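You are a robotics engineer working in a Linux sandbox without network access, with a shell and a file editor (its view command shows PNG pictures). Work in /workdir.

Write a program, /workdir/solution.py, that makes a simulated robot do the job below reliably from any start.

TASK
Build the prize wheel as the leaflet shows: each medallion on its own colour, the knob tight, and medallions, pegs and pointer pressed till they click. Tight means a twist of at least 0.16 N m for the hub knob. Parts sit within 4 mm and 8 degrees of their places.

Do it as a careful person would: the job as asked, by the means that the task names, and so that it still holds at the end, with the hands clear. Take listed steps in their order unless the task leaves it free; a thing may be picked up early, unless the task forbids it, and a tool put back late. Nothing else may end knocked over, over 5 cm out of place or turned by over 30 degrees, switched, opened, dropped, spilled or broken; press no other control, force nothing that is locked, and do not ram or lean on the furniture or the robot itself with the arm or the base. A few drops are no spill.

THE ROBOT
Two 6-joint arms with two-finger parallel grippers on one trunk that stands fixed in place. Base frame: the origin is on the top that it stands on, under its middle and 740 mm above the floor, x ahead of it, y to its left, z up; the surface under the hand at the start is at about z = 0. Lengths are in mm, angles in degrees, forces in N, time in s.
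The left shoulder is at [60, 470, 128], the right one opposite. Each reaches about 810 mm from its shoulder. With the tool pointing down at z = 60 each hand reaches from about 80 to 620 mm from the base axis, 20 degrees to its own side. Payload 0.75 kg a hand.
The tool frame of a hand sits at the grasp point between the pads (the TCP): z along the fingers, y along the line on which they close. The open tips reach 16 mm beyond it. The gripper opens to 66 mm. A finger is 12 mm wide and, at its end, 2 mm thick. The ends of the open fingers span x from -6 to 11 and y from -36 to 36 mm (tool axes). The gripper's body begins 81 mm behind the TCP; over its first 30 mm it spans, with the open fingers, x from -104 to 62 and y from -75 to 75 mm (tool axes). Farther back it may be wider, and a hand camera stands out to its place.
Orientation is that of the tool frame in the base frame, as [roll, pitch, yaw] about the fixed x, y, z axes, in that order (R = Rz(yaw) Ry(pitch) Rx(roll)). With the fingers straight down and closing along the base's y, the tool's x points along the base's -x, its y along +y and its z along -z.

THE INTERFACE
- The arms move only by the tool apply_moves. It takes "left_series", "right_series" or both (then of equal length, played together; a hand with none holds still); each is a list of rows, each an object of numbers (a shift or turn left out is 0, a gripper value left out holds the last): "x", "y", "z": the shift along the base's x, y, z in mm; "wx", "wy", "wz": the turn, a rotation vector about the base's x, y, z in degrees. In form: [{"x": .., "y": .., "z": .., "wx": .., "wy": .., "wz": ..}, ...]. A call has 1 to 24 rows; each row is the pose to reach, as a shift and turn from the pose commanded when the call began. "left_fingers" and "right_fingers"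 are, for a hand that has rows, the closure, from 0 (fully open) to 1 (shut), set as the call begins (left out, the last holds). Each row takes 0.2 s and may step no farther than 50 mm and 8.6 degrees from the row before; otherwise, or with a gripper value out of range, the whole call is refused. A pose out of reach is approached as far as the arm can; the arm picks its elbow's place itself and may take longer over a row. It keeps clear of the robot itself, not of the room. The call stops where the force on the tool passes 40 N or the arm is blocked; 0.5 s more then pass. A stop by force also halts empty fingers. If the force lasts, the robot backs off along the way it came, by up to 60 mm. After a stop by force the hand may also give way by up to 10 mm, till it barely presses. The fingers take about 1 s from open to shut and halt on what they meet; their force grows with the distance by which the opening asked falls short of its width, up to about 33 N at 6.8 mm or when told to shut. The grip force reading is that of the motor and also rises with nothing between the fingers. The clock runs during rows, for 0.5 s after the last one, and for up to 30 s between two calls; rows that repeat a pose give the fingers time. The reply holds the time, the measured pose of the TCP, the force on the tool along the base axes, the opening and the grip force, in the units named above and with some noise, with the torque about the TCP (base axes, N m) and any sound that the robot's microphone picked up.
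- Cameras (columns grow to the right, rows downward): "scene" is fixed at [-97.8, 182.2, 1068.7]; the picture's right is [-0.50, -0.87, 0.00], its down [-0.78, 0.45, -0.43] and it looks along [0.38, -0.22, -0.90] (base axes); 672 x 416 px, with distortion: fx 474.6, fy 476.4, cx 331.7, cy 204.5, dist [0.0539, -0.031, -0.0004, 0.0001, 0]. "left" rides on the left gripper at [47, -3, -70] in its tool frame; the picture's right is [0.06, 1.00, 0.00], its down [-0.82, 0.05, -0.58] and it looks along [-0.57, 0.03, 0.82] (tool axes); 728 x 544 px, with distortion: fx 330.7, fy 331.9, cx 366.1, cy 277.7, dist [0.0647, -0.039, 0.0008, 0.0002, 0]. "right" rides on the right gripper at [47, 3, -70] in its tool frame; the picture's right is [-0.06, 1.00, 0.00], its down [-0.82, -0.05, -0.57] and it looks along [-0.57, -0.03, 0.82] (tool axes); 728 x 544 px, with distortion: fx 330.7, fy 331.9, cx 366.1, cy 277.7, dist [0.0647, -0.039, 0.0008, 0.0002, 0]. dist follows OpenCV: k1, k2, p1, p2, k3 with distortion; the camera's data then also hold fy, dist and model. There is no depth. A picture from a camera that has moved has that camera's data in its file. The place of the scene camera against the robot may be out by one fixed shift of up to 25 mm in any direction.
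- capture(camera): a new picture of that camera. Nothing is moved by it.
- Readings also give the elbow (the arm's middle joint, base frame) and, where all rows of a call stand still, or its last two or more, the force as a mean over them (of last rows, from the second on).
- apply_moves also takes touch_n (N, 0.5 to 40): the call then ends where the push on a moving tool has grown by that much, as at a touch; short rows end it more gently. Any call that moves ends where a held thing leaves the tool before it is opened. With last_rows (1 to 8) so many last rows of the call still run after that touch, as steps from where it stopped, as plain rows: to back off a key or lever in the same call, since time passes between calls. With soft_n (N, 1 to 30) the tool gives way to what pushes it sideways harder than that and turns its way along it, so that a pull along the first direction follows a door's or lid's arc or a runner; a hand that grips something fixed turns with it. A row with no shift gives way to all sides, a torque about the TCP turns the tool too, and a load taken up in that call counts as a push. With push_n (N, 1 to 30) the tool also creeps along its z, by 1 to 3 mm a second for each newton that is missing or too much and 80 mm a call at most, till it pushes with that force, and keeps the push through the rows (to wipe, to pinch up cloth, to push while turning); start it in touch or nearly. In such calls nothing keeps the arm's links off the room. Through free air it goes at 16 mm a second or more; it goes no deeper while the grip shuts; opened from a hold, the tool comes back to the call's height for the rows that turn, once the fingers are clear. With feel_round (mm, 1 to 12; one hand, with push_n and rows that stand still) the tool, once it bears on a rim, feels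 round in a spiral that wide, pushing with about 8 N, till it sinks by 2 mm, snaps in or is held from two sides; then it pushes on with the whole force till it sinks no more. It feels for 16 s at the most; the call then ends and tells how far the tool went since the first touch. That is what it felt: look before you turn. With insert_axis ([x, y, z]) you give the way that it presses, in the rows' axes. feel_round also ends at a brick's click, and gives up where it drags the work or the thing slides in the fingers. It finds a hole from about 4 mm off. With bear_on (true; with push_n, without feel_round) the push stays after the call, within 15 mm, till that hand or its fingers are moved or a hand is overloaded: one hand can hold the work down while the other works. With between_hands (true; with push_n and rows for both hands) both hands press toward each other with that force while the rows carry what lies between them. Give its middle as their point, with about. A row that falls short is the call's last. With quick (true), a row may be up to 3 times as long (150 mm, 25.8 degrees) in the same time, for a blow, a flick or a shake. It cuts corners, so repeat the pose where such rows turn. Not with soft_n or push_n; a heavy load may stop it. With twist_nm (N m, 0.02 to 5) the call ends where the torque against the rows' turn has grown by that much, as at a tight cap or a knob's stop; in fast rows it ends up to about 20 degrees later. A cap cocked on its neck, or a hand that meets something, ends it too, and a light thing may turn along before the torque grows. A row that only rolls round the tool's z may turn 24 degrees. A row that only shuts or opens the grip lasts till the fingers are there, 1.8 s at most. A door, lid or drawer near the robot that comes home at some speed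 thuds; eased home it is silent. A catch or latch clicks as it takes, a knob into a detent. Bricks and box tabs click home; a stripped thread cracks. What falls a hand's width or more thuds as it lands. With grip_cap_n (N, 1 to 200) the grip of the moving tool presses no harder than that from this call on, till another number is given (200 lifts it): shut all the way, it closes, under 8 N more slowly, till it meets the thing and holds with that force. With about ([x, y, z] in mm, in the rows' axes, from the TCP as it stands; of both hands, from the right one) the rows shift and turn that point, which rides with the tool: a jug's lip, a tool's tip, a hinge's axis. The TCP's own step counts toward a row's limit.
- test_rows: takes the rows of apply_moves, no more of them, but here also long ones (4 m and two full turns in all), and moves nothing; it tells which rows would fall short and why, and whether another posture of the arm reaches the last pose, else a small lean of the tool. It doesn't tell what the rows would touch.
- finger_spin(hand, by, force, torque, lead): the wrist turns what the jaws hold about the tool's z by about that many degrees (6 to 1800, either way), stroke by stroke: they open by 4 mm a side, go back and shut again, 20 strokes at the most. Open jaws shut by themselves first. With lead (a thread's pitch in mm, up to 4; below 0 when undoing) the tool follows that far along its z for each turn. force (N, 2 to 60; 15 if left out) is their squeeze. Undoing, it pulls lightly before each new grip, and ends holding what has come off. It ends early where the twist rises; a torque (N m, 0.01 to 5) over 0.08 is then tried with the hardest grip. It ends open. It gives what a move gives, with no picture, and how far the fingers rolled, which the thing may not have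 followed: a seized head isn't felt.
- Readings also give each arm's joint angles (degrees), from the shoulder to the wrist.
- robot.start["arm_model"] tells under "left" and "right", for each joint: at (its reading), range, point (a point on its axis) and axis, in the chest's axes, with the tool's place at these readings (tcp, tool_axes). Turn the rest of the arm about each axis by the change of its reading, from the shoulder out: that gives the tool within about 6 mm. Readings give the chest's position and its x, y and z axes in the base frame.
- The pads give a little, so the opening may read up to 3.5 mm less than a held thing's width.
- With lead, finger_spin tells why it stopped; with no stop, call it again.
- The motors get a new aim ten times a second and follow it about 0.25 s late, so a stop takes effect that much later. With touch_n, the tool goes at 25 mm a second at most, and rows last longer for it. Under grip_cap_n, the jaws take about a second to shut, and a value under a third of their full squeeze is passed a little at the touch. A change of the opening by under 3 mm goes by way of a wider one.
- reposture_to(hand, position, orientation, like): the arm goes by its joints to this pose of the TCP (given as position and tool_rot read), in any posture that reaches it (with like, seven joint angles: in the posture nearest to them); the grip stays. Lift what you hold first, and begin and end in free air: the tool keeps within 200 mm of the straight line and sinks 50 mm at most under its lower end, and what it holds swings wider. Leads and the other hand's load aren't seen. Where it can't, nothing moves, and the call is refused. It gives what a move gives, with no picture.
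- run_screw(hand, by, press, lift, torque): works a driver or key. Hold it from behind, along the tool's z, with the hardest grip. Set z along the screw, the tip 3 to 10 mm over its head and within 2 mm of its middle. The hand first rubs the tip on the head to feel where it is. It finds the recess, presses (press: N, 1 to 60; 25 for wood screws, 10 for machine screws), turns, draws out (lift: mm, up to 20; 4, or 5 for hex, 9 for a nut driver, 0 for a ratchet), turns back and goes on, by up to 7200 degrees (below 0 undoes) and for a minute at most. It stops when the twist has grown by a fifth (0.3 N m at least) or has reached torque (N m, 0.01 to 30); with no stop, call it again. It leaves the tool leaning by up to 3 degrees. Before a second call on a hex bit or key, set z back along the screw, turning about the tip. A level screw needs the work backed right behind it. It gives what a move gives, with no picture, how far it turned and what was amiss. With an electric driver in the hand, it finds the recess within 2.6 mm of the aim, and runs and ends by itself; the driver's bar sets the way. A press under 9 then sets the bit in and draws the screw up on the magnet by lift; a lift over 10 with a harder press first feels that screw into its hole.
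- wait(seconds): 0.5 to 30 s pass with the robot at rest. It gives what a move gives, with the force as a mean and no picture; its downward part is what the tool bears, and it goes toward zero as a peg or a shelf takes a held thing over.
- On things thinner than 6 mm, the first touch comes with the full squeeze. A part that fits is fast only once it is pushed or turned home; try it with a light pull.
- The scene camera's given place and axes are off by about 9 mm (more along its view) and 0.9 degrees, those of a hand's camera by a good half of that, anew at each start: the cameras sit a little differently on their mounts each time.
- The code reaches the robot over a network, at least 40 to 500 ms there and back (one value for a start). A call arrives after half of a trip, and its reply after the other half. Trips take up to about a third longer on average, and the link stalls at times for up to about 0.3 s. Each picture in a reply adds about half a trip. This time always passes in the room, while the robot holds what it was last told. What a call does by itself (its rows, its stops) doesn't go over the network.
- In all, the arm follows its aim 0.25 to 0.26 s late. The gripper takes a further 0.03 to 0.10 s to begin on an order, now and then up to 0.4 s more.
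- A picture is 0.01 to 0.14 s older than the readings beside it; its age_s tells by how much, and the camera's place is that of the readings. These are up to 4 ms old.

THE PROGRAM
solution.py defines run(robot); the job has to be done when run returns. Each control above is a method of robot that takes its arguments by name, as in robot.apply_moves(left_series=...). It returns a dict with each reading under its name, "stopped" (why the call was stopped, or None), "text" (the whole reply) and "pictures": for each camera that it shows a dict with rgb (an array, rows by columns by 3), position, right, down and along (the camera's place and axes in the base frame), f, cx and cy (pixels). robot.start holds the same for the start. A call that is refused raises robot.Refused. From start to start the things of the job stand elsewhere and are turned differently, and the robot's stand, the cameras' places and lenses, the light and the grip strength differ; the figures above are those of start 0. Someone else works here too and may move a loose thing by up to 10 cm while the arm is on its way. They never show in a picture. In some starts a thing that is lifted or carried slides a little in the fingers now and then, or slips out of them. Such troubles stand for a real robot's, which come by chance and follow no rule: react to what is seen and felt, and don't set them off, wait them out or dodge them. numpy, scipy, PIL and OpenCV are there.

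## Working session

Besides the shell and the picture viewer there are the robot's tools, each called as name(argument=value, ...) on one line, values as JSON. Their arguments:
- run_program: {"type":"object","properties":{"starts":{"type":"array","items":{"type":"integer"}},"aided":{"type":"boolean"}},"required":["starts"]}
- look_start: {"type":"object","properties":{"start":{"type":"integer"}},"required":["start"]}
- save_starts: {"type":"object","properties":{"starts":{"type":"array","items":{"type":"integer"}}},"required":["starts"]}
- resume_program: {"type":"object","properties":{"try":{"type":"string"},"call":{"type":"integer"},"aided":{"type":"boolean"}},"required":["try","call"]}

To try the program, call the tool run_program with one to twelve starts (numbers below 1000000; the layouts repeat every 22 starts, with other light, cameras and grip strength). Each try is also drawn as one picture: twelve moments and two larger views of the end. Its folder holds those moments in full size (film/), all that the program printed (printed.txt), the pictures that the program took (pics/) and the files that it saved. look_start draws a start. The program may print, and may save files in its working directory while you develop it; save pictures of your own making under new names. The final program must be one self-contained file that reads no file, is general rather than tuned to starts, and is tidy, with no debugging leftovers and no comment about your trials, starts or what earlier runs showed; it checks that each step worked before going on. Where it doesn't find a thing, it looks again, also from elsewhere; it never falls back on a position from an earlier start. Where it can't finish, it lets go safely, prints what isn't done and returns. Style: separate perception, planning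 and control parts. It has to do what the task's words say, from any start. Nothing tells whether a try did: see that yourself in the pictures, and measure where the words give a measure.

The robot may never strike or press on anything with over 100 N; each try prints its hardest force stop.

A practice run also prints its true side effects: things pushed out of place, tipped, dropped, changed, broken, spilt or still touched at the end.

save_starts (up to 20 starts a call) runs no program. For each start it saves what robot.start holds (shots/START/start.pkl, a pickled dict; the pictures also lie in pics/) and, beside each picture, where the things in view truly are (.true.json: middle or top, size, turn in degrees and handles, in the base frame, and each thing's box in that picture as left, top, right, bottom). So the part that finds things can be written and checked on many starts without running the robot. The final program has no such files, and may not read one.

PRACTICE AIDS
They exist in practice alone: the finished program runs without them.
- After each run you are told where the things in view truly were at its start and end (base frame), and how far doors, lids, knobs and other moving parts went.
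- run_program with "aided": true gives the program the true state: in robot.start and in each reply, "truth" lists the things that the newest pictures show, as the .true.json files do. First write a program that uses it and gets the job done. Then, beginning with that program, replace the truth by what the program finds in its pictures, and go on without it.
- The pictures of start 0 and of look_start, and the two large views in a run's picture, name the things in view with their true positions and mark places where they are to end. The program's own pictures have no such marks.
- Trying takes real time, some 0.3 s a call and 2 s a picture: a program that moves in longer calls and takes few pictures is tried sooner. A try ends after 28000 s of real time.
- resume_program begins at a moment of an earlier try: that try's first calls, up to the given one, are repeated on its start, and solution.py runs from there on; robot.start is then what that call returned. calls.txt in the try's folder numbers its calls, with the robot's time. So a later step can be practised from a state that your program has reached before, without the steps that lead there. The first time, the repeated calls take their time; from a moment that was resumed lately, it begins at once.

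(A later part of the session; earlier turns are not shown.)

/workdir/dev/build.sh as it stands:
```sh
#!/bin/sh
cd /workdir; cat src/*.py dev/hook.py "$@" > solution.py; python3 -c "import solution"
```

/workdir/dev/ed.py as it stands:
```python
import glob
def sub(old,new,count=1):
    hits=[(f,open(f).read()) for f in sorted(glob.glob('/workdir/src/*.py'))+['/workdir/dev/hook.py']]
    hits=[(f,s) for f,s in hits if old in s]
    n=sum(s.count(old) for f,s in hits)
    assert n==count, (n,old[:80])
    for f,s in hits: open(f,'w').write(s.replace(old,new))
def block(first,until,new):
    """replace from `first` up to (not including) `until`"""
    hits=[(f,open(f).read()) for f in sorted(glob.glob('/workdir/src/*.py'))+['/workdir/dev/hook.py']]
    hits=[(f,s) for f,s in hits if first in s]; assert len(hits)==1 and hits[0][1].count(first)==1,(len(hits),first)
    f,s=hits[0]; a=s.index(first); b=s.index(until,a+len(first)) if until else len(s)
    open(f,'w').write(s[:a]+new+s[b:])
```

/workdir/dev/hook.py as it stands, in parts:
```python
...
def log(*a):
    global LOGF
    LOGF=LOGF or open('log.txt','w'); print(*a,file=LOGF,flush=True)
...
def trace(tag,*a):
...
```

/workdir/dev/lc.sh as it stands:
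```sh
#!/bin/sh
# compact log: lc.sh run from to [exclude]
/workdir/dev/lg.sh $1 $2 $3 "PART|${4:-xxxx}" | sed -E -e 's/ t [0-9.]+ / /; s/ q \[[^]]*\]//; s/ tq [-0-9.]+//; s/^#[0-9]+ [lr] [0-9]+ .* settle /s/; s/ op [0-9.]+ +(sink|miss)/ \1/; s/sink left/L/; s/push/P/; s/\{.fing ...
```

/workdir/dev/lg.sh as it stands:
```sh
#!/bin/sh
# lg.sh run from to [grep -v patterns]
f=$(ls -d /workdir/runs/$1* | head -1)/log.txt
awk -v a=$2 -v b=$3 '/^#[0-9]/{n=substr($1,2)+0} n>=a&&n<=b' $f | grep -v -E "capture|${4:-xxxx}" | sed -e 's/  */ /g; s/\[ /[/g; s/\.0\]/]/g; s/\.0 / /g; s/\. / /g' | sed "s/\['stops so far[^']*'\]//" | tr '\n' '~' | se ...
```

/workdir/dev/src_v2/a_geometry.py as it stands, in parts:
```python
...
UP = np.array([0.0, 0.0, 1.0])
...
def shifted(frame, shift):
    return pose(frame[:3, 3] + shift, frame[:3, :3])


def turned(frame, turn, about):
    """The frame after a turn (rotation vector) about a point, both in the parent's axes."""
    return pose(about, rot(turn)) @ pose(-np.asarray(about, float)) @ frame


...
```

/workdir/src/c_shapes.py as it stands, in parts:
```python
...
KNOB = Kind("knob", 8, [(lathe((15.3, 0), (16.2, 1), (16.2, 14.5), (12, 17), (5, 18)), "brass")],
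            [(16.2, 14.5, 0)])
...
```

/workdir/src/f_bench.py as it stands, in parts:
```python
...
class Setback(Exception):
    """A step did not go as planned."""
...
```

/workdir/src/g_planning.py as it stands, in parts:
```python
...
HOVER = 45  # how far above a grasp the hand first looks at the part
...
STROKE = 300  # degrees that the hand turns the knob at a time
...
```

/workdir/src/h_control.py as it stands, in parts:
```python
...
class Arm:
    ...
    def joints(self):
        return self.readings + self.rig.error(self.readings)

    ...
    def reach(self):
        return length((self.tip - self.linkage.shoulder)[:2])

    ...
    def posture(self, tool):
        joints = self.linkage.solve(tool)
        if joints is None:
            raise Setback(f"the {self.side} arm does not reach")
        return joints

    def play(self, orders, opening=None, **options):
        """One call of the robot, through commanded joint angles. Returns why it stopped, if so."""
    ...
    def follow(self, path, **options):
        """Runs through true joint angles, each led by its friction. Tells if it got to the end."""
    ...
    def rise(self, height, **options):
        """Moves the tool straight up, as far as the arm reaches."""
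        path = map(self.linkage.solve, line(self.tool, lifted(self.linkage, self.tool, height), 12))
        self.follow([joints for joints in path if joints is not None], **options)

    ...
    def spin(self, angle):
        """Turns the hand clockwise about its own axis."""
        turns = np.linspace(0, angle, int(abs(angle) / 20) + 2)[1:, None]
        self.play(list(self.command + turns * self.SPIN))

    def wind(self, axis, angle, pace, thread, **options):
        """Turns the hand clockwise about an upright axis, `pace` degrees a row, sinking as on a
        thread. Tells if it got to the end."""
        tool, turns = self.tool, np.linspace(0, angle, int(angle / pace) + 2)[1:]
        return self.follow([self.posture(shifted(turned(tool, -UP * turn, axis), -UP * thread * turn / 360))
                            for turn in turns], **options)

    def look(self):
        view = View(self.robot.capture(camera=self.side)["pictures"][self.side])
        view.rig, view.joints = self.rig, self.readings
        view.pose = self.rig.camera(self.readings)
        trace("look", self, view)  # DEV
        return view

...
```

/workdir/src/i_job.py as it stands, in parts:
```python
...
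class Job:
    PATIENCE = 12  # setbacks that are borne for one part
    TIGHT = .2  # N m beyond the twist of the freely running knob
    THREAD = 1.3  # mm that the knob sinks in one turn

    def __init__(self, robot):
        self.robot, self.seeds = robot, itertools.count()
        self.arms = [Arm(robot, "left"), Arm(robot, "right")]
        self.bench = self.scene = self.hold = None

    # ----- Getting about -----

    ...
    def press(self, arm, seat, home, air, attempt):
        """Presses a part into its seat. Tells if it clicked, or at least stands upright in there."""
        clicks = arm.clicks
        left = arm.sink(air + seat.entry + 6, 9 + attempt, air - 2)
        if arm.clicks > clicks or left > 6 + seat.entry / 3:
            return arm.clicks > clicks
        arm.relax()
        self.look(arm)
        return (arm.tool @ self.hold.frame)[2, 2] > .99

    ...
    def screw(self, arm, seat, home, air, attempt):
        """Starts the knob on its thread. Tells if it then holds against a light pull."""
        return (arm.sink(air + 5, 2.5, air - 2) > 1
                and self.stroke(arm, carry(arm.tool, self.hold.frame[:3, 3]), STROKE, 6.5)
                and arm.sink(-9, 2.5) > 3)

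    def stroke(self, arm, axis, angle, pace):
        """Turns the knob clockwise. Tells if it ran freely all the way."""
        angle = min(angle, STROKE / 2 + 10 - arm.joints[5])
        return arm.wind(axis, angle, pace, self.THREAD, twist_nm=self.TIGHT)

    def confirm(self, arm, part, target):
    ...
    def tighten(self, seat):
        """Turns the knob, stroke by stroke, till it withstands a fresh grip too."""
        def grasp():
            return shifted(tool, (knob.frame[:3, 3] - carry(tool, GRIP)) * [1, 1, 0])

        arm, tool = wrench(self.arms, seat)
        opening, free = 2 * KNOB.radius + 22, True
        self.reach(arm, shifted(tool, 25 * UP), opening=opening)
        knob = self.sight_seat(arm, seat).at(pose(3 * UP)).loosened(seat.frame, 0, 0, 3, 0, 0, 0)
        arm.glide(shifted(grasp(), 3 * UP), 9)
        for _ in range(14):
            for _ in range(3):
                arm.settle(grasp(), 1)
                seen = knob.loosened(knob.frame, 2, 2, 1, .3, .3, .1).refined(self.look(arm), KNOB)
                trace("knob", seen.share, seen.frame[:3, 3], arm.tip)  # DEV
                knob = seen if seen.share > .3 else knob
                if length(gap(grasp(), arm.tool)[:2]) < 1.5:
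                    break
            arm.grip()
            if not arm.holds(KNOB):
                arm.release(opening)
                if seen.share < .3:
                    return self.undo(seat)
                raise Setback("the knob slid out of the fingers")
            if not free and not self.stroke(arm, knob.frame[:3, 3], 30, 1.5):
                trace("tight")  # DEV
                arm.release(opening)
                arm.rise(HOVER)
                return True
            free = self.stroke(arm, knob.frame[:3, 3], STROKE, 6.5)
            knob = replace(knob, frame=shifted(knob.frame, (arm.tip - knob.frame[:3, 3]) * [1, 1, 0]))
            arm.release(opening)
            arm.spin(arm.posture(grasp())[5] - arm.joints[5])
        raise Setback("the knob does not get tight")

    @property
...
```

```bash
cd /workdir; dev/lg.sh 039 214 320 "sight|HOLD" | sed -E 's/^#[0-9]+ [lr] [0-9]+ .* settle /s/; s/ t [0-9.]+ / /; s/.wist_nm.: 0.2//' | cut -c1-200
```

```text
#214 r 4 [124.7 41.3 14.6] f [-0.1 -8 1.6] tq 0 op 30.4  sink left 1.4 push -0.5
#215 r 4 [124.7 41.4 14.5] f [-1.9 -7.7 2.5] tq 0.04 op 30.4  sink left 1.3 push 0.7
#216 r 4 [124.7 41.4 14.5] f [-1.1 -5.5 3.6] tq 0.06 op 30.4  sink left 1.3 push 1.5
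#217 r 4 [124.7 41.5 14.5] f [-2 -12.4 4] tq 0.04 op 30.4  sink left 1.3 push 0.8
#218 r 4 [124.8 41.7 14.4] f [0.3 -2.5 7.7] tq 0 op 30.4  sink left 1.2 push 1.7
#219 r 1 [124.3 40.3 14.7] f [-0.7 -9.5 -2.2] tq -0.01 op 30.4 
#220 r 4 {'fingers': 0.18} [124.7 40.4 15] f [-0.6 -5.3 -2.2] tq 0.07 op 53.4 
#221 r 4 [124.1 40.3 59.9] f [-1.4 1.6 -4.3] tq -0.13 op 53.4  miss [-0.3 -0.4 -0.1] q [83 37 66 -0 77 38.]
LEG #221 knob [125.6 44.6 7.7] up 1 cost 0.2 ('left', 0, 0) op 54 54 seat [313.2 109.7 67] turn 0
#222 r 24 [248.4 -511.2 257.3] f [5 -1 2.5] tq -0.13 op 53.4  miss [-0.3 1.7 -1.2] q [-15 -30 112 0 98 0.]
#223 l 20 {'fingers': 0.18} [123.9 47.1 66.5] f [-0.8 10.2 -0.5] tq -0.02 op 54.2  miss [-0.9 -1 3.1] q [-81 20 94 -0 65 -4.]
s[0.2 -0.7 3.4]
 EXAM 0.79 0.76 [-1.2 -0.9 -0.6 0.3 0 -28.8] ERR [5.4 0.6 -1.9] tilt 0/0
#226 l 5 [124.5 46.2 23.5] f [1.2 -2.4 2.9] tq -0.17 op 54.2  miss [0.8 -0.7 1.1] q [-81 24 97 -0 59 -4.]
s[0.7 0.3 1.6]
 CLOSER 0.73 [-0 0 -0 0.6 0.2 1.1] ERR [5.4 0.6 -2] tilt 0/0 sink left 4.1 push -3.5
#229 l 4 [124 47.7 18.4] f [-0.5 5.5 2.5] tq 0.02 op 54.2  sink left 0.4 push 0.3
#230 l 1 {'fingers': 1.0} [124.4 48.6 17.2] f [-0.5 6.4 1.3] tq -0.04 op 30.4 
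#231 l 2 [124.4 48.6 17.2] f [-1.2 5.7 1.4] tq 0.01 op 30.4 
#232 l 4 [124.2 48.2 60.8] f [-0.1 1.5 -7] tq 0.03 op 30.4  miss [-0.1 -0.5 -1.2] q [-81 21 94 0 66 -5.]
#233 l 22 [312.2 131.1 135.5] f [-1.3 0.4 -6.7] tq -0.08 op 30.4  miss [-1 -0.6 -1.7] q [-53 15 87 -0 77 -128.]
s[-0.5 -0.8 -0.6]
 LINE way [-3 -14.4 -37.8] target [313.3 110.5 66.3] sh 0.62
#236 l 4 [310.6 117.1 102.4] f [2.3 0.2 2.7] tq -0.1 op 30.4  miss [0.8 0.2 0.7] q [-54 18 90 -1 71 -129.]
s[0 -0.1 0.2]
 LINE way [-0.1 -0.1 -0.5] target [313.3 110.3 66.1] sh 0.60 sink left 12.5 push -4.0
#239 l 4 [309.9 117.6 91.2] f [-5.8 7.1 3.2] tq 0.04 op 30.8  sink left 4.7 push 1.7
#240 l 4 [309.9 117.6 91.2] f [-4.5 6.3 6] tq 0.01 op 30.4  sink left 4.7 push 3.8
#241 l 24 {} [309.8 113 90.8] f [7.1 -11.4 -1.7] tq 0.11 op 30.4 
#242 l 21 {} [307.3 116.7 90.2] f [2.6 -4.8 -3.2] tq 0.12 op 30.8  miss [-0.7 -0.4 0.1] q [-55 19 91 0 69 159.] sink left 9 push -0.5
#243 l 4 [307.4 116.8 90.2] f [6.6 -11.5 -5.7] tq 0.09 op 30.8  sink left 9 push 3.5
#244 l 1 [307.4 116.8 90.2] f [-2.5 1.9 -4.8] tq 0.08 op 30.8 
#245 l 4 {'fingers': 0.18} [307.3 116.8 90.2] f [-0.3 -0.9 1.2] tq 0.06 op 53.8 
#246 l 4 [307.3 116.7 135.4] f [0 1.4 -6.1] tq -0.09 op 53.8  miss [0 -0.1 0.3] q [-55 16 86 -0 77 160.]
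#247 l 24 {'fingers': 0.18} [309.5 118.6 122.8] f [2.3 -2.9 3.8] tq -0.14 op 53.8 
#248 l 21 {'fingers': 0.18} [310.2 119.6 112.7] f [0 0.3 2.2] tq -0.08 op 53.8  miss [1.6 0.6 0.1] q [-55 18 88 -0 74 -150.]
s[0.8 0.7 1.3]
#251 l 3 [309 118.3 90.7] f [2.1 -1.5 3.6] tq -0.11 op 53.8  miss [0.5 -0.6 0] q [-55 19 91 0 70 -150.]
s[0.3 -0.4 0.8]
 knob 0.8066604621914321 [313.41 110.86 71.4 ] [313.42 110.05 76.84]
#254 l 1 {'fingers': 1.0} [309 118.6 88.5] f [-0.8 -0.2 -0.3] tq 0.02 op 31.2 
#255 l 2 [309 118.6 88.5] f [-0.1 -1.4 0.3] tq 0.06 op 31.2 
#256 l 24 {} [310.8 112.6 88.1] f [-3.7 5.1 -0.4] tq 0.16 op 31.2 
#257 l 23 {} [306.3 116.6 87.5] f [6.2 -10.4 0.8] tq 0.2 op 31.2  miss [-0.6 -0.7 0.1] q [-55 19 91 0 70 150.]
#258 l 1 [306.2 116.6 87.5] f [-1.8 3.5 -0.1] tq -0.01 op 31.2 
#259 l 4 {'fingers': 0.18} [306.1 116.6 87.7] f [-1.9 2.8 -2] tq -0.01 op 54.2 
#260 l 15 [305.8 117.6 86.5] f [-2.3 3.7 -1.4] tq -0.12 op 54.2 
s[-1 0.3 0.1]
s[-0.6 0 0.3]
 knob 0.8093201076465524 [313.5 110.82 70.7 ] [312.96 109.89 76.29]
#264 l 1 {'fingers': 1.0} [308.9 117.5 87.8] f [-0.1 -0.5 0.1] tq 0.11 op 31.2 
#265 l 2 [308.9 117.5 87.8] f [0.2 -1.6 0.2] tq 0.05 op 31.2 
#266 l 24 {} [310.4 113.4 87.4] f [-7.6 9.7 -0.2] tq 0.18 op 30.8 
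#267 l 23 {} [307.1 116.3 86.7] f [5.9 -9 1.4] tq 0.11 op 30.8  miss [-0.7 -0.2 -0] q [-55 20 91 0 69 150.]
#268 l 1 [307 116.3 86.7] f [-2.2 2.3 -0.2] tq 0.04 op 30.8 
#269 l 4 {'fingers': 0.18} [307 116.3 86.7] f [0.3 -0.2 -0.3] tq 0.06 op 53.8 
#270 l 15 [307.9 116.3 86.9] f [-0.4 0.1 -0.2] tq -0.11 op 53.8 
s[1 -0.9 -0.5]
s[0.3 -0.4 0.2]
 knob 0.8117542218929263 [313.45 110.57 69.8 ] [314.71 109.18 76.22]
s[-0.5 0.3 -0.1]
 knob 0.8093252972613896 [313.45 110.53 69.67] [312.98 110.91 75.89]
#276 l 1 {'fingers': 1.0} [308.9 119.9 87.7] f [2 -2.9 0.8] tq 0.03 op 30.8 
#277 l 2 [308.9 119.9 87.7] f [0.3 -1.6 0.5] tq 0.05 op 30.8 
#278 l 24 {} [311.9 111.1 87] f [2.7 -2.6 4.4] tq 0.12 op 30.8 
#279 l 23 {} [304.7 117.5 86.5] f [1 -2.9 -4.5] tq 0.12 op 30.4  miss [-0.7 -0.1 -0.1] q [-55 19 91 -0 69 150.]
#280 l 1 [304.7 117.5 86.5] f [3 -5.3 1] tq 0.08 op 30.4 
#281 l 4 {'fingers': 0.18} [304.6 117.4 86.5] f [0.7 -0.5 -0.2] tq 0.04 op 54.6 
#282 l 16 [303.9 118.6 85.4] f [-3.1 4.1 -3.2] tq -0.12 op 54.6 
s[-0.3 0.3 0]
 knob 0.7956118044961128 [313.31 110.61 68.6 ] [311.58 111.06 76.02]
s[-0.5 0.5 0.6]
 knob 0.8052156797167014 [313.48 110.98 68.71] [312.81 111.07 76.62]
#287 l 1 {'fingers': 1.0} [308.9 119.6 88.1] f [-3.6 2.1 0.1] tq 0.11 op 30.8 
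#288 l 2 [308.9 119.6 88.1] f [-1.7 3.4 -0.6] tq 0.09 op 30.4 
#289 l 24 {} [311.4 111.5 87.5] f [-5.1 6.2 -0.9] tq 0.15 op 30.4 
#290 l 23 {} [305.5 117 86.7] f [5.1 -7.8 -0.8] tq 0.15 op 30.8  miss [-0.6 -0.7 -0.3] q [-55 19 91 0 69 150.]
#291 l 1 [305.5 117 86.8] f [0.6 -2.3 2] tq 0.13 op 30.8 
#292 l 4 {'fingers': 0.18} [305.5 116.8 86.9] f [-3.5 4.9 -0.9] tq -0.11 op 54.6 
#293 l 15 [305.7 117.4 86.6] f [-2.7 4.8 -1.4] tq -0.1 op 54.6 
s[-0.4 0.1 -0.4]
 knob 0.790358733238685 [313.36 110.74 67.66] [312.37 110.38 75.6 ]
#296 l 1 {'fingers': 1.0} [308.8 118.8 87.5] f [-2.5 2 0.8] tq 0.07 op 30.4 
#297 l 2 [308.8 118.8 87.5] f [-2.2 2.8 0.9] tq 0.1 op 30.4 
#298 l 24 {} [311.2 112.2 86.9] f [-4.2 5.2 0.6] tq 0.14 op 30.8 
#299 l 23 {} [306 117 86.4] f [2.3 -5.5 -1.4] tq 0.19 op 30.8  miss [-0.5 -0.2 -0] q [-55 19 91 -0 69 150.]
#300 l 1 [306 117 86.4] f [-2.9 3.3 -0.2] tq -0.1 op 30.8 
#301 l 4 {'fingers': 0.18} [306 117 86.5] f [-1 -0.3 0.2] tq 0 op 54.6 
#302 l 15 [306.7 117 86.5] f [-2.3 3.5 -0.6] tq -0.07 op 54.6 
s[0.8 0.1 -0.5]
 knob 0.7768732313494088 [313.66 110.49 66.85] [314 110.49 75.5 ]
#305 l 1 {'fingers': 1.0} [309.1 119.1 87.3] f [0.4 0.1 -0.2] tq -0.02 op 30.4 
#306 l 2 [309.1 119.1 87.3] f [0 1.1 1] tq 0 op 30.4 
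#307 l 24 {} [312.9 114 86.8] f [0.8 0.2 -0.6] tq -0.4 op 30.8 ['stopped in row 19 (left hand): the torque grew by the amount asked; the commanded pose is now the measured one']
#308 l 1 [312.9 114 86.8] f [0.8 0.7 -0.6] tq -0.39 op 30.4 
#309 l 4 {'fingers': 0.18} [312.7 113.8 86.8] f [-0.2 -0.7 0.1] tq -0.19 op 54.6 
#310 l 6 [312.9 112.4 85] f [5.6 -7.5 0.3] tq -0.1 op 54.6 
s[-0.2 -0.5 -0.3]
 knob 0.7919768951179917 [313.45 110.64 66.44] [313.89 109.32 75.74]
#313 l 1 {'fingers': 1.0} [308.9 118.5 87.3] f [2.1 -3.4 2.3] tq 0.04 op 31.2 
#314 l 2 [308.9 118.5 87.3] f [2.9 -3.7 1.7] tq 0.01 op 31.2 
#315 l 21 {} [309.4 118.4 87.3] f [-3.2 4.5 -0.5] tq -0.24 op 31.2 ['stopped in row 9 (left hand): the torque grew by the amount asked; the commanded pose is now the measured one']
 tight
#316 l 1 [309.4 118.5 87.3] f [-2.5 3.7 0.1] tq -0.2 op 31.2 
#317 l 4 {'fingers': 0.18} [309.2 118.3 87.3] f [0.4 -0.1 -0.5] tq 0.07 op 54.2 
#318 l 4 [308.2 119.6 130.1] f [0.1 1.2 -5.7] tq -0.13 op 54.2  miss [-1 1.3 -2.1] q [-54 17 86 -1 76 -142.]
#319 l 15 [243.6 518.9 257] f [5.2 -0.1 4.2] tq 0.11 op 54.2  miss [-1.7 0.1 -1.8] q [15 -30 112 -0 98 -0.]
CHECKPOINT 320 red medallion real 543 cpu 9
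LEG #320 yellow medallion [249.9 -124.7 14.5] up 1 cost 0.1 ('right', 20, 0) op 48 48 seat [327.3 57.5 41.8] turn 0
```

```bash
cd /workdir && cat > /tmp/e2.py <<'E'
exec(open('/workdir/dev/ed.py').read())
block('''            if not free and not self.stroke''','''            free = self.stroke''','''            if not free and self.withstands(arm, np.median(idle)):
                arm.play([arm.command] * 4, opening=opening)
                arm.rise(HOVER)
                return True
''')
sub('''            arm.spin(arm.posture(grasp())[5] - arm.joints[5])
        raise Setback("the knob does not get tight")
''','''            arm.spin(arm.posture(grasp())[5] - arm.joints[5] - 2)
            idle.append(abs(arm.torque))
        raise Setback("the knob does not get tight")

    def withstands(self, arm, idle):
        """Twists the knob on a little at a time. Tells if the twist rose to that of a tight knob."""
        for _ in range(10):
            arm.spin(3)
            if arm.torque - idle > self.TIGHT:
                print(f"the knob is twisted tight with {arm.torque - idle:.2f} N m")
                return True
        return False
''')
sub("opening, free = 2 * KNOB.radius + 22, True","opening, free, idle = 2 * KNOB.radius + 22, True, []")
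sub("TIGHT = .2  # N m beyond the twist of the freely running knob","TIGHT = .28  # N m beyond the wrist's own friction; .16 are asked")
sub('''    def stroke(self, arm, axis, angle, pace):
        """Turns the knob clockwise. Tells if it ran freely all the way."""
        angle = min(angle, STROKE / 2 + 10 - arm.joints[5])
        return arm.wind(axis, angle, pace, self.THREAD, twist_nm=self.TIGHT)
''','''    def stroke(self, arm, axis):
        """Turns the knob clockwise about its axis. Tells if it ran freely all the way."""
        tool, turns = arm.tool, np.linspace(0, STROKE / 2 - arm.joints[5], 47)[1:]
        path = [shifted(turned(tool, -UP * turn, axis), -UP * self.THREAD * turn / 360) for turn in turns]
        return arm.follow(map(arm.posture, path), twist_nm=.2)
''')
sub(", STROKE, 6.5)",")",2)
block("    def wind(self","    def look(self):","")
sub("THREAD = 1.3 ","THREAD = 1.25 ")
sub('''trace("knob", seen.share,''','''trace("knob", round(seen.share, 2),''')
E
python3 /tmp/e2.py; dev/lc.sh 039 320 449 "sight|HOLD|EXAM|CLOSER" | grep -E "LEG| L |heard|SETB" | cut -c1-150
```

```text
LEG #320 yellow medallion [249.9 -124.7 14.5] up 1 cost 0.1 ('right', 20, 0) op 48 48 seat [327.3 57.5 41.8] turn 0
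#333 r 4 go s[0.3 0.5 1.3] LINE way [0.2 0.5 -1.5] target [327.5 56.2 42.4] sh 0.47 L 21.5 P -4.2
#336 r 4 [324.8 51.1 67] f [-2.3 -5.1 1.4] L 7.7 P -0.3
#337 r 4 [324.9 51.7 65.3] f [-5.1 -8.8 5.1] op 25.4 ['heard: snap'] L 6 P 0.9
LEG #340 white medallion [469.9 2.1 10.5] up 1 cost 0.1 ('left', 20, 0) op 48 48 seat [299.2 162.3 41.8] turn 0
#357 l 3 go s[0.7 0 -0.5] LINE way [-0.4 -0.1 0.4] target [299.9 163.7 41.1] sh 0.49 L 19.6 P -4.6
#360 l 4 [295.3 168.8 72.9] f [-2.9 1.2 5.7] L 12 P 0.7
#361 l 4 [295 169.7 68] f [-3.4 2.2 3.8] L 7 P 0.1
#362 l 4 [295.5 169.7 66.9] f [-4.8 5.3 7.9] op 25.4 ['heard: snap'] L 5.9 P 2.9
LEG #365 green medallion [479.1 -149.9 10.5] up 1 cost 0.5 ('right', 10, 0) op 48 48 seat [291.6 59.9 41.8] turn -98
LEG #375 green medallion [479.1 -149.9 10.5] up 1 cost 0.1 ('right', 10, 0) op 48 48 seat [290.7 59.4 41.8] turn 0
#390 r 4 go s[-0.5 -0.7 1.9] s[0.2 0.4 -2] LINE way [0.1 0.1 1.7] target [291.3 58.2 42.3] sh 0.41 L 18.3 P -4.5
#394 r 4 [288.6 55.7 69.8] f [-5.4 -11.6 1.1] L 10.7 P 0.6
#395 r 4 [288.7 55.6 65.3] f [-2.7 -8.3 2.7] L 6.2 P 1.5
#396 r 4 [289.1 56.5 64] f [-2.7 -6.8 5.2] L 4.9 P 2.5
#397 r 4 [289.1 56.8 63.5] f [-4.5 -13.4 9.4] op 25.4 ['heard: snap'] L 4.4 P 2.8
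#398 r 2 [289 57.2 66.2] f [-0.4 -2.9 -0.1] op 25.4 ['heard: pop']
#405 l 4 go s[-0.4 -0.9 1.4] s[-0.4 0.8 -0.8] L 16.3 P -4.0
#408 l 4 [289.6 62.8 78.4] f [-4.5 7 4.7] op 0 ['heard: snap'] L 6.9 P 1.2
LEG #410 blue medallion [335.1 -296.7 14.5] up 1 cost 0.1 ('right', 20, 0) op 48 48 seat [346.9 65.9 41.8] turn 0
#425 r 4 go s[1.3 1 1.3] s[0.3 -0.4 0.6] LINE way [0.1 1 -0.9] target [346.2 64.7 43] sh 0.50 s[-1.1 -0.5 -1.4] s[-0.3 0.2 -0.2] LINE way [0.2 -0.1 0.
#432 r 4 [342.6 59.1 66.4] f [-3.9 -6.4 1.9] L 6.9 P -1.0
#433 r 4 [343.2 59.4 64.9] f [-2.3 -5.1 5.1] L 5.4 P 1.9
#434 r 4 [343.9 59.6 64.9] f [0.4 -1.8 10.9] L 5.4 P 4.0
#435 r 4 [345 60.2 64.6] f [-5.1 -11 10.7] L 5.1 P 5.2
#436 r 4 [345.9 61 64.5] f [-3.3 -9.2 12.7] L 5 P 6.2
#437 r 4 [346.2 61.2 64.5] f [1.8 0 19.2] op 25.4 ['heard: snap'] L 5 P 9.1
#438 r 4 [346 61.7 65] f [3.9 5.4 2.8] op 25.4 ['heard: pop']
#445 l 4 go s[0.5 0.3 0.3] L 17.3 P -4.2
#447 l 4 [347 70 78.4] f [-3.8 4.3 5.4] op 0 ['heard: snap'] L 6.3 P 0.6
```

```bash
cd /workdir && grep "PART peg" runs/035_start1/log.txt | head -8; python3 - <<'E'
exec(open('/workdir/dev/ed.py').read())
sub("seat.entry + 6, 9 + attempt","seat.entry + 6, 6 + attempt")
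E
cat > dev/x8.py <<'E'
RESUME=('039_start1',449); MAXSB=6
E
dev/build.sh dev/x8.py
```

```text
  PART peg 0.92 [459.4 -41.9 15.0] up 1.0 
  PART peg 0.91 [140.4 -33.9 15.0] up 1.0 
  PART peg 0.89 [244.6 -223.4 19.0] up 1.0 
  PART peg 0.85 [259.4 -319.4 10.0] up 0.0 
  PART peg 0.85 [219.4 -307.4 10.0] up 0.0 
  PART peg 0.65 [178.9 -116.9 6.0] up 0.0 
```

resume_program(try="039_start1", call=449, aided=true)

```text
start 1: the program ran to its end; ended at 1373 s after 216 calls; force stops 1, the hardest at 40 N; side effects: none; picture: runs/040_start1/film.png
truly, at the start (base frame, mm): wheel base middle [308.0, 90.0, 45.0], turned -90.0 degrees; nylon bearing middle [103.0, -151.0, 6.0], turned -12.0 degrees; prize wheel middle [309.0, 386.0, 20.0], turned -88.0 degrees; long spacer middle [324.0, -435.0, 29.0], turned -50.0 degrees; red medallion middle [380.0, -335.0, 15.0], turned 51.0 degrees; yellow medallion middle [245.0, -124.0, 15.0], turned -147.0 degrees; green medallion middle [474.0, -148.0, 11.0], turned -18.0 degrees; blue medallion middle [330.0, -295.0, 15.0], turned 13.0 degrees; white medallion middle [464.0, 2.0, 11.0], turned 39.0 degrees; hub knob middle [467.0, -315.0, 9.0], turned -123.0 degrees; black medallion middle [457.0, -256.0, 11.0], turned -13.0 degrees; brass peg middle [240.0, -222.0, 19.0], turned 144.0 degrees; brass peg middle [454.0, -41.0, 15.0], turned 8.0 degrees; brass peg middle [135.0, -32.0, 15.0], turned 103.0 degrees; brass peg middle [255.0, -319.0, 10.0], turned 104.0 degrees; brass peg middle [215.0, -307.0, 10.0], turned -123.0 degrees
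truly, at the end (base frame, mm): wheel base middle [301.0, 106.0, 45.0], turned -89.0 degrees; prize wheel middle [301.0, 126.0, 50.0], turned -131.0 degrees; long spacer middle [324.0, -435.0, 29.0], turned -50.0 degrees; red medallion middle [264.0, 85.0, 53.0], turned -138.0 degrees; yellow medallion middle [245.0, -124.0, 15.0], turned -147.0 degrees; green medallion middle [474.0, -148.0, 11.0], turned -18.0 degrees; blue medallion middle [330.0, -295.0, 15.0], turned 13.0 degrees; white medallion middle [462.0, 8.0, 11.0], turned 33.0 degrees; hub knob middle [474.0, -309.0, 16.0], turned -138.0 degrees; black medallion middle [247.0, 137.0, 53.0], turned 24.0 degrees; brass peg middle [362.0, 73.0, 58.0], turned 162.0 degrees; brass peg middle [285.0, 46.0, 58.0], turned 29.0 degrees; brass peg middle [239.0, 180.0, 58.0], turned 137.0 degrees; brass peg middle [255.0, -319.0, 10.0], turned 104.0 degrees; brass peg middle [215.0, -307.0, 10.0], turned -123.0 degrees; brass peg middle [173.0, -115.0, 6.0], turned -95.0 degrees
setback: the right arm was held up
   at 453
setback: the seat of the white medallion is not to be seen
   at 510
setback: the peg is not where it was seen
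   at 649
setback: the peg lies otherwise than it seemed to
   at 652
setback: the peg lies otherwise than it seemed to
   at 658
setback: the peg lies otherwise than it seemed to
   at 665
HALTED
calls 665 real 833 robot 399 cpu 32 mem 162
```

```bash
cd /workdir; cat > dev/ls.sh <<'E'
#!/bin/sh
# summary log: ls.sh run [from] [to]
f=$(ls -d /workdir/runs/$1* | head -1)/log.txt
awk -v a=${2:-0} -v b=${3:-99999} '/^#[0-9]/{n=substr($1,2)+0} n>=a&&n<=b' $f | grep -E "^LEG|^SETB|heard|out of reach|passed its limit" | sed -E "s/^(#[0-9]+) .*heard: ([^']*)'.*/ \1 \2/; s/^(#[0-9]+) .*out of reach.*/ \1 OOR/; s/^(#[0-9]+) .*limit at ([0-9]+).*/ \1 STOP\2/; s/ medallion//; s/\.[0-9]([] ])/\1/g; s/ turn 0//; s/'(l|r)[a-z]*',/\1/; s/^LEG //; s/ op [0-9]+ [0-9]+//; s/; the commanded.*//" | tr '\n' '~' | sed 's/~ #/ #/g' | tr '~' '\n' | cut -c1-200
E
chmod +x dev/ls.sh; dev/ls.sh 040
```

```text
#451 red [384 -336 14] up 1 cost 0 (r 20, 0) seat [269 85 41] #453 OOR
SETBACK #453 the right arm was held up
#453 red [384 -336 14] up 1 cost 0 (r 20, 0) seat [269 85 41] #496 snap
#498 black [463 -256 10] up 1 cost 0 (r 20, 0) seat [285 75 41] turn 84
SETBACK #510 the seat of the white is not to be seen
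#510 black [463 -256 10] up 1 cost 0 (r 30, 0) seat [253 132 41] #545 snap
#547 peg [459 -41 15] up 1 cost 0 (r 10, 0) seat [289 45 43] #571 snap
#574 peg [140 -33 15] up 1 cost 0 (l 10, 0) seat [245 181 43] #596 snap
#599 peg [244 -223 19] up 1 cost 0 (r 20, 0) seat [366 70 43] #621 snap
#624 peg [178 -116 6] up 0 cost 2 (r 50, 0) seat [385 149 43]
SETBACK #649 the peg is not where it was seen
#649 peg [178 -116 6] up 0 cost 1 (r 50, 0) seat [385 149 43]
SETBACK #652 the peg lies otherwise than it seemed to
#654 peg [168 -115 14] up 1 cost 0 (r 20, 0) seat [228 100 43]
SETBACK #658 the peg lies otherwise than it seemed to
#660 peg [179 -115 5] up 0 cost 3 (l 50, 0) seat [228 100 43]
SETBACK #665 the peg lies otherwise than it seemed to
```

```bash
cd /workdir && wc -l runs/039_start1/calls.txt runs/040_start1/calls.txt; head -2 runs/039_start1/calls.txt; tail -1 runs/039_start1/calls.txt; head -2 runs/040_start1/calls.txt; head -5 runs/040_start1/log.txt | cut -c1-200; grep -n "^#449" runs/039_start1/log.txt; dev/lg.sh 040 624 665 | grep -E "LEG|EXAM|SETB" | cut -c1-200
```

```text
  449 runs/039_start1/calls.txt
  665 runs/040_start1/calls.txt
 1114 total
1 3.8 s apply_moves
2 6.6 s apply_moves
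449 958.9 s apply_moves
1 3.8 s apply_moves
2 6.6 s apply_moves
#450 l 17  t 929.9 [244.3 498.7 276.4] f [4.5 -0.7 4.4] tq 0.04 op 0.0 
      miss [-0.8 -20.8 17.9] q [ 15. -30. 112.  -0.  98.  -0.]
#451 capture scene
   sight Plate doubt 3.5 m 85 sh 0.41 [-6.6 1.6 -0.7 -0.0 0.0 0.6]
   sight Plate doubt 75.3 m 143 sh 0.70 [-7.4 15.9 -0.3 0.0 0.0 0.8]
488:#449 l 4  t 958.9 [345.9 71.1 122.4] f [-1.1 1.0 -5.9] tq 0.03 op 0.0 
LEG #624 peg [178.9 -116.9 6] up 0 cost 2.5 ('right', 50, 0) op 19 34 seat [385.1 149.5 43] turn 0
 EXAM 0.10 0.17 [-5.4 1.7 -5.2 119 -15.3 -119.4] ERR [15 -4.1 9.7] tilt 0/90
SETBACK #649 the peg is not where it was seen
LEG #649 peg [178.1 -116.2 6] up 0 cost 1.3 ('right', 50, 0) op 34 34 seat [385.1 149.5 43] turn 0
 EXAM 0.66 0.60 [-24.5 0.4 -6.2 -126.7 0.1 127.1] ERR [-4.3 -0.8 8.8] tilt 0/90
SETBACK #652 the peg lies otherwise than it seemed to
LEG #654 peg [168.7 -115.8 14.8] up 1 cost 0.3 ('right', 20, 0) op 34 34 seat [228.5 100.9 43] turn 0
 EXAM 0.57 0.73 [25.5 -1.3 4.8 -122.4 3.6 127.7] ERR [6.3 -0.9 -0.8] tilt 87/90
SETBACK #658 the peg lies otherwise than it seemed to
LEG #660 peg [179.3 -115.9 5.2] up 0 cost 3.1 ('left', 50, 0) op 25 34 seat [228.5 100.9 43] turn 0
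 EXAM 0.66 0.56 [-18.4 2.7 -6.1 123.2 -7 -128.3] ERR [2.8 0.8 7.6] tilt 0/90
SETBACK #665 the peg lies otherwise than it seemed to
```

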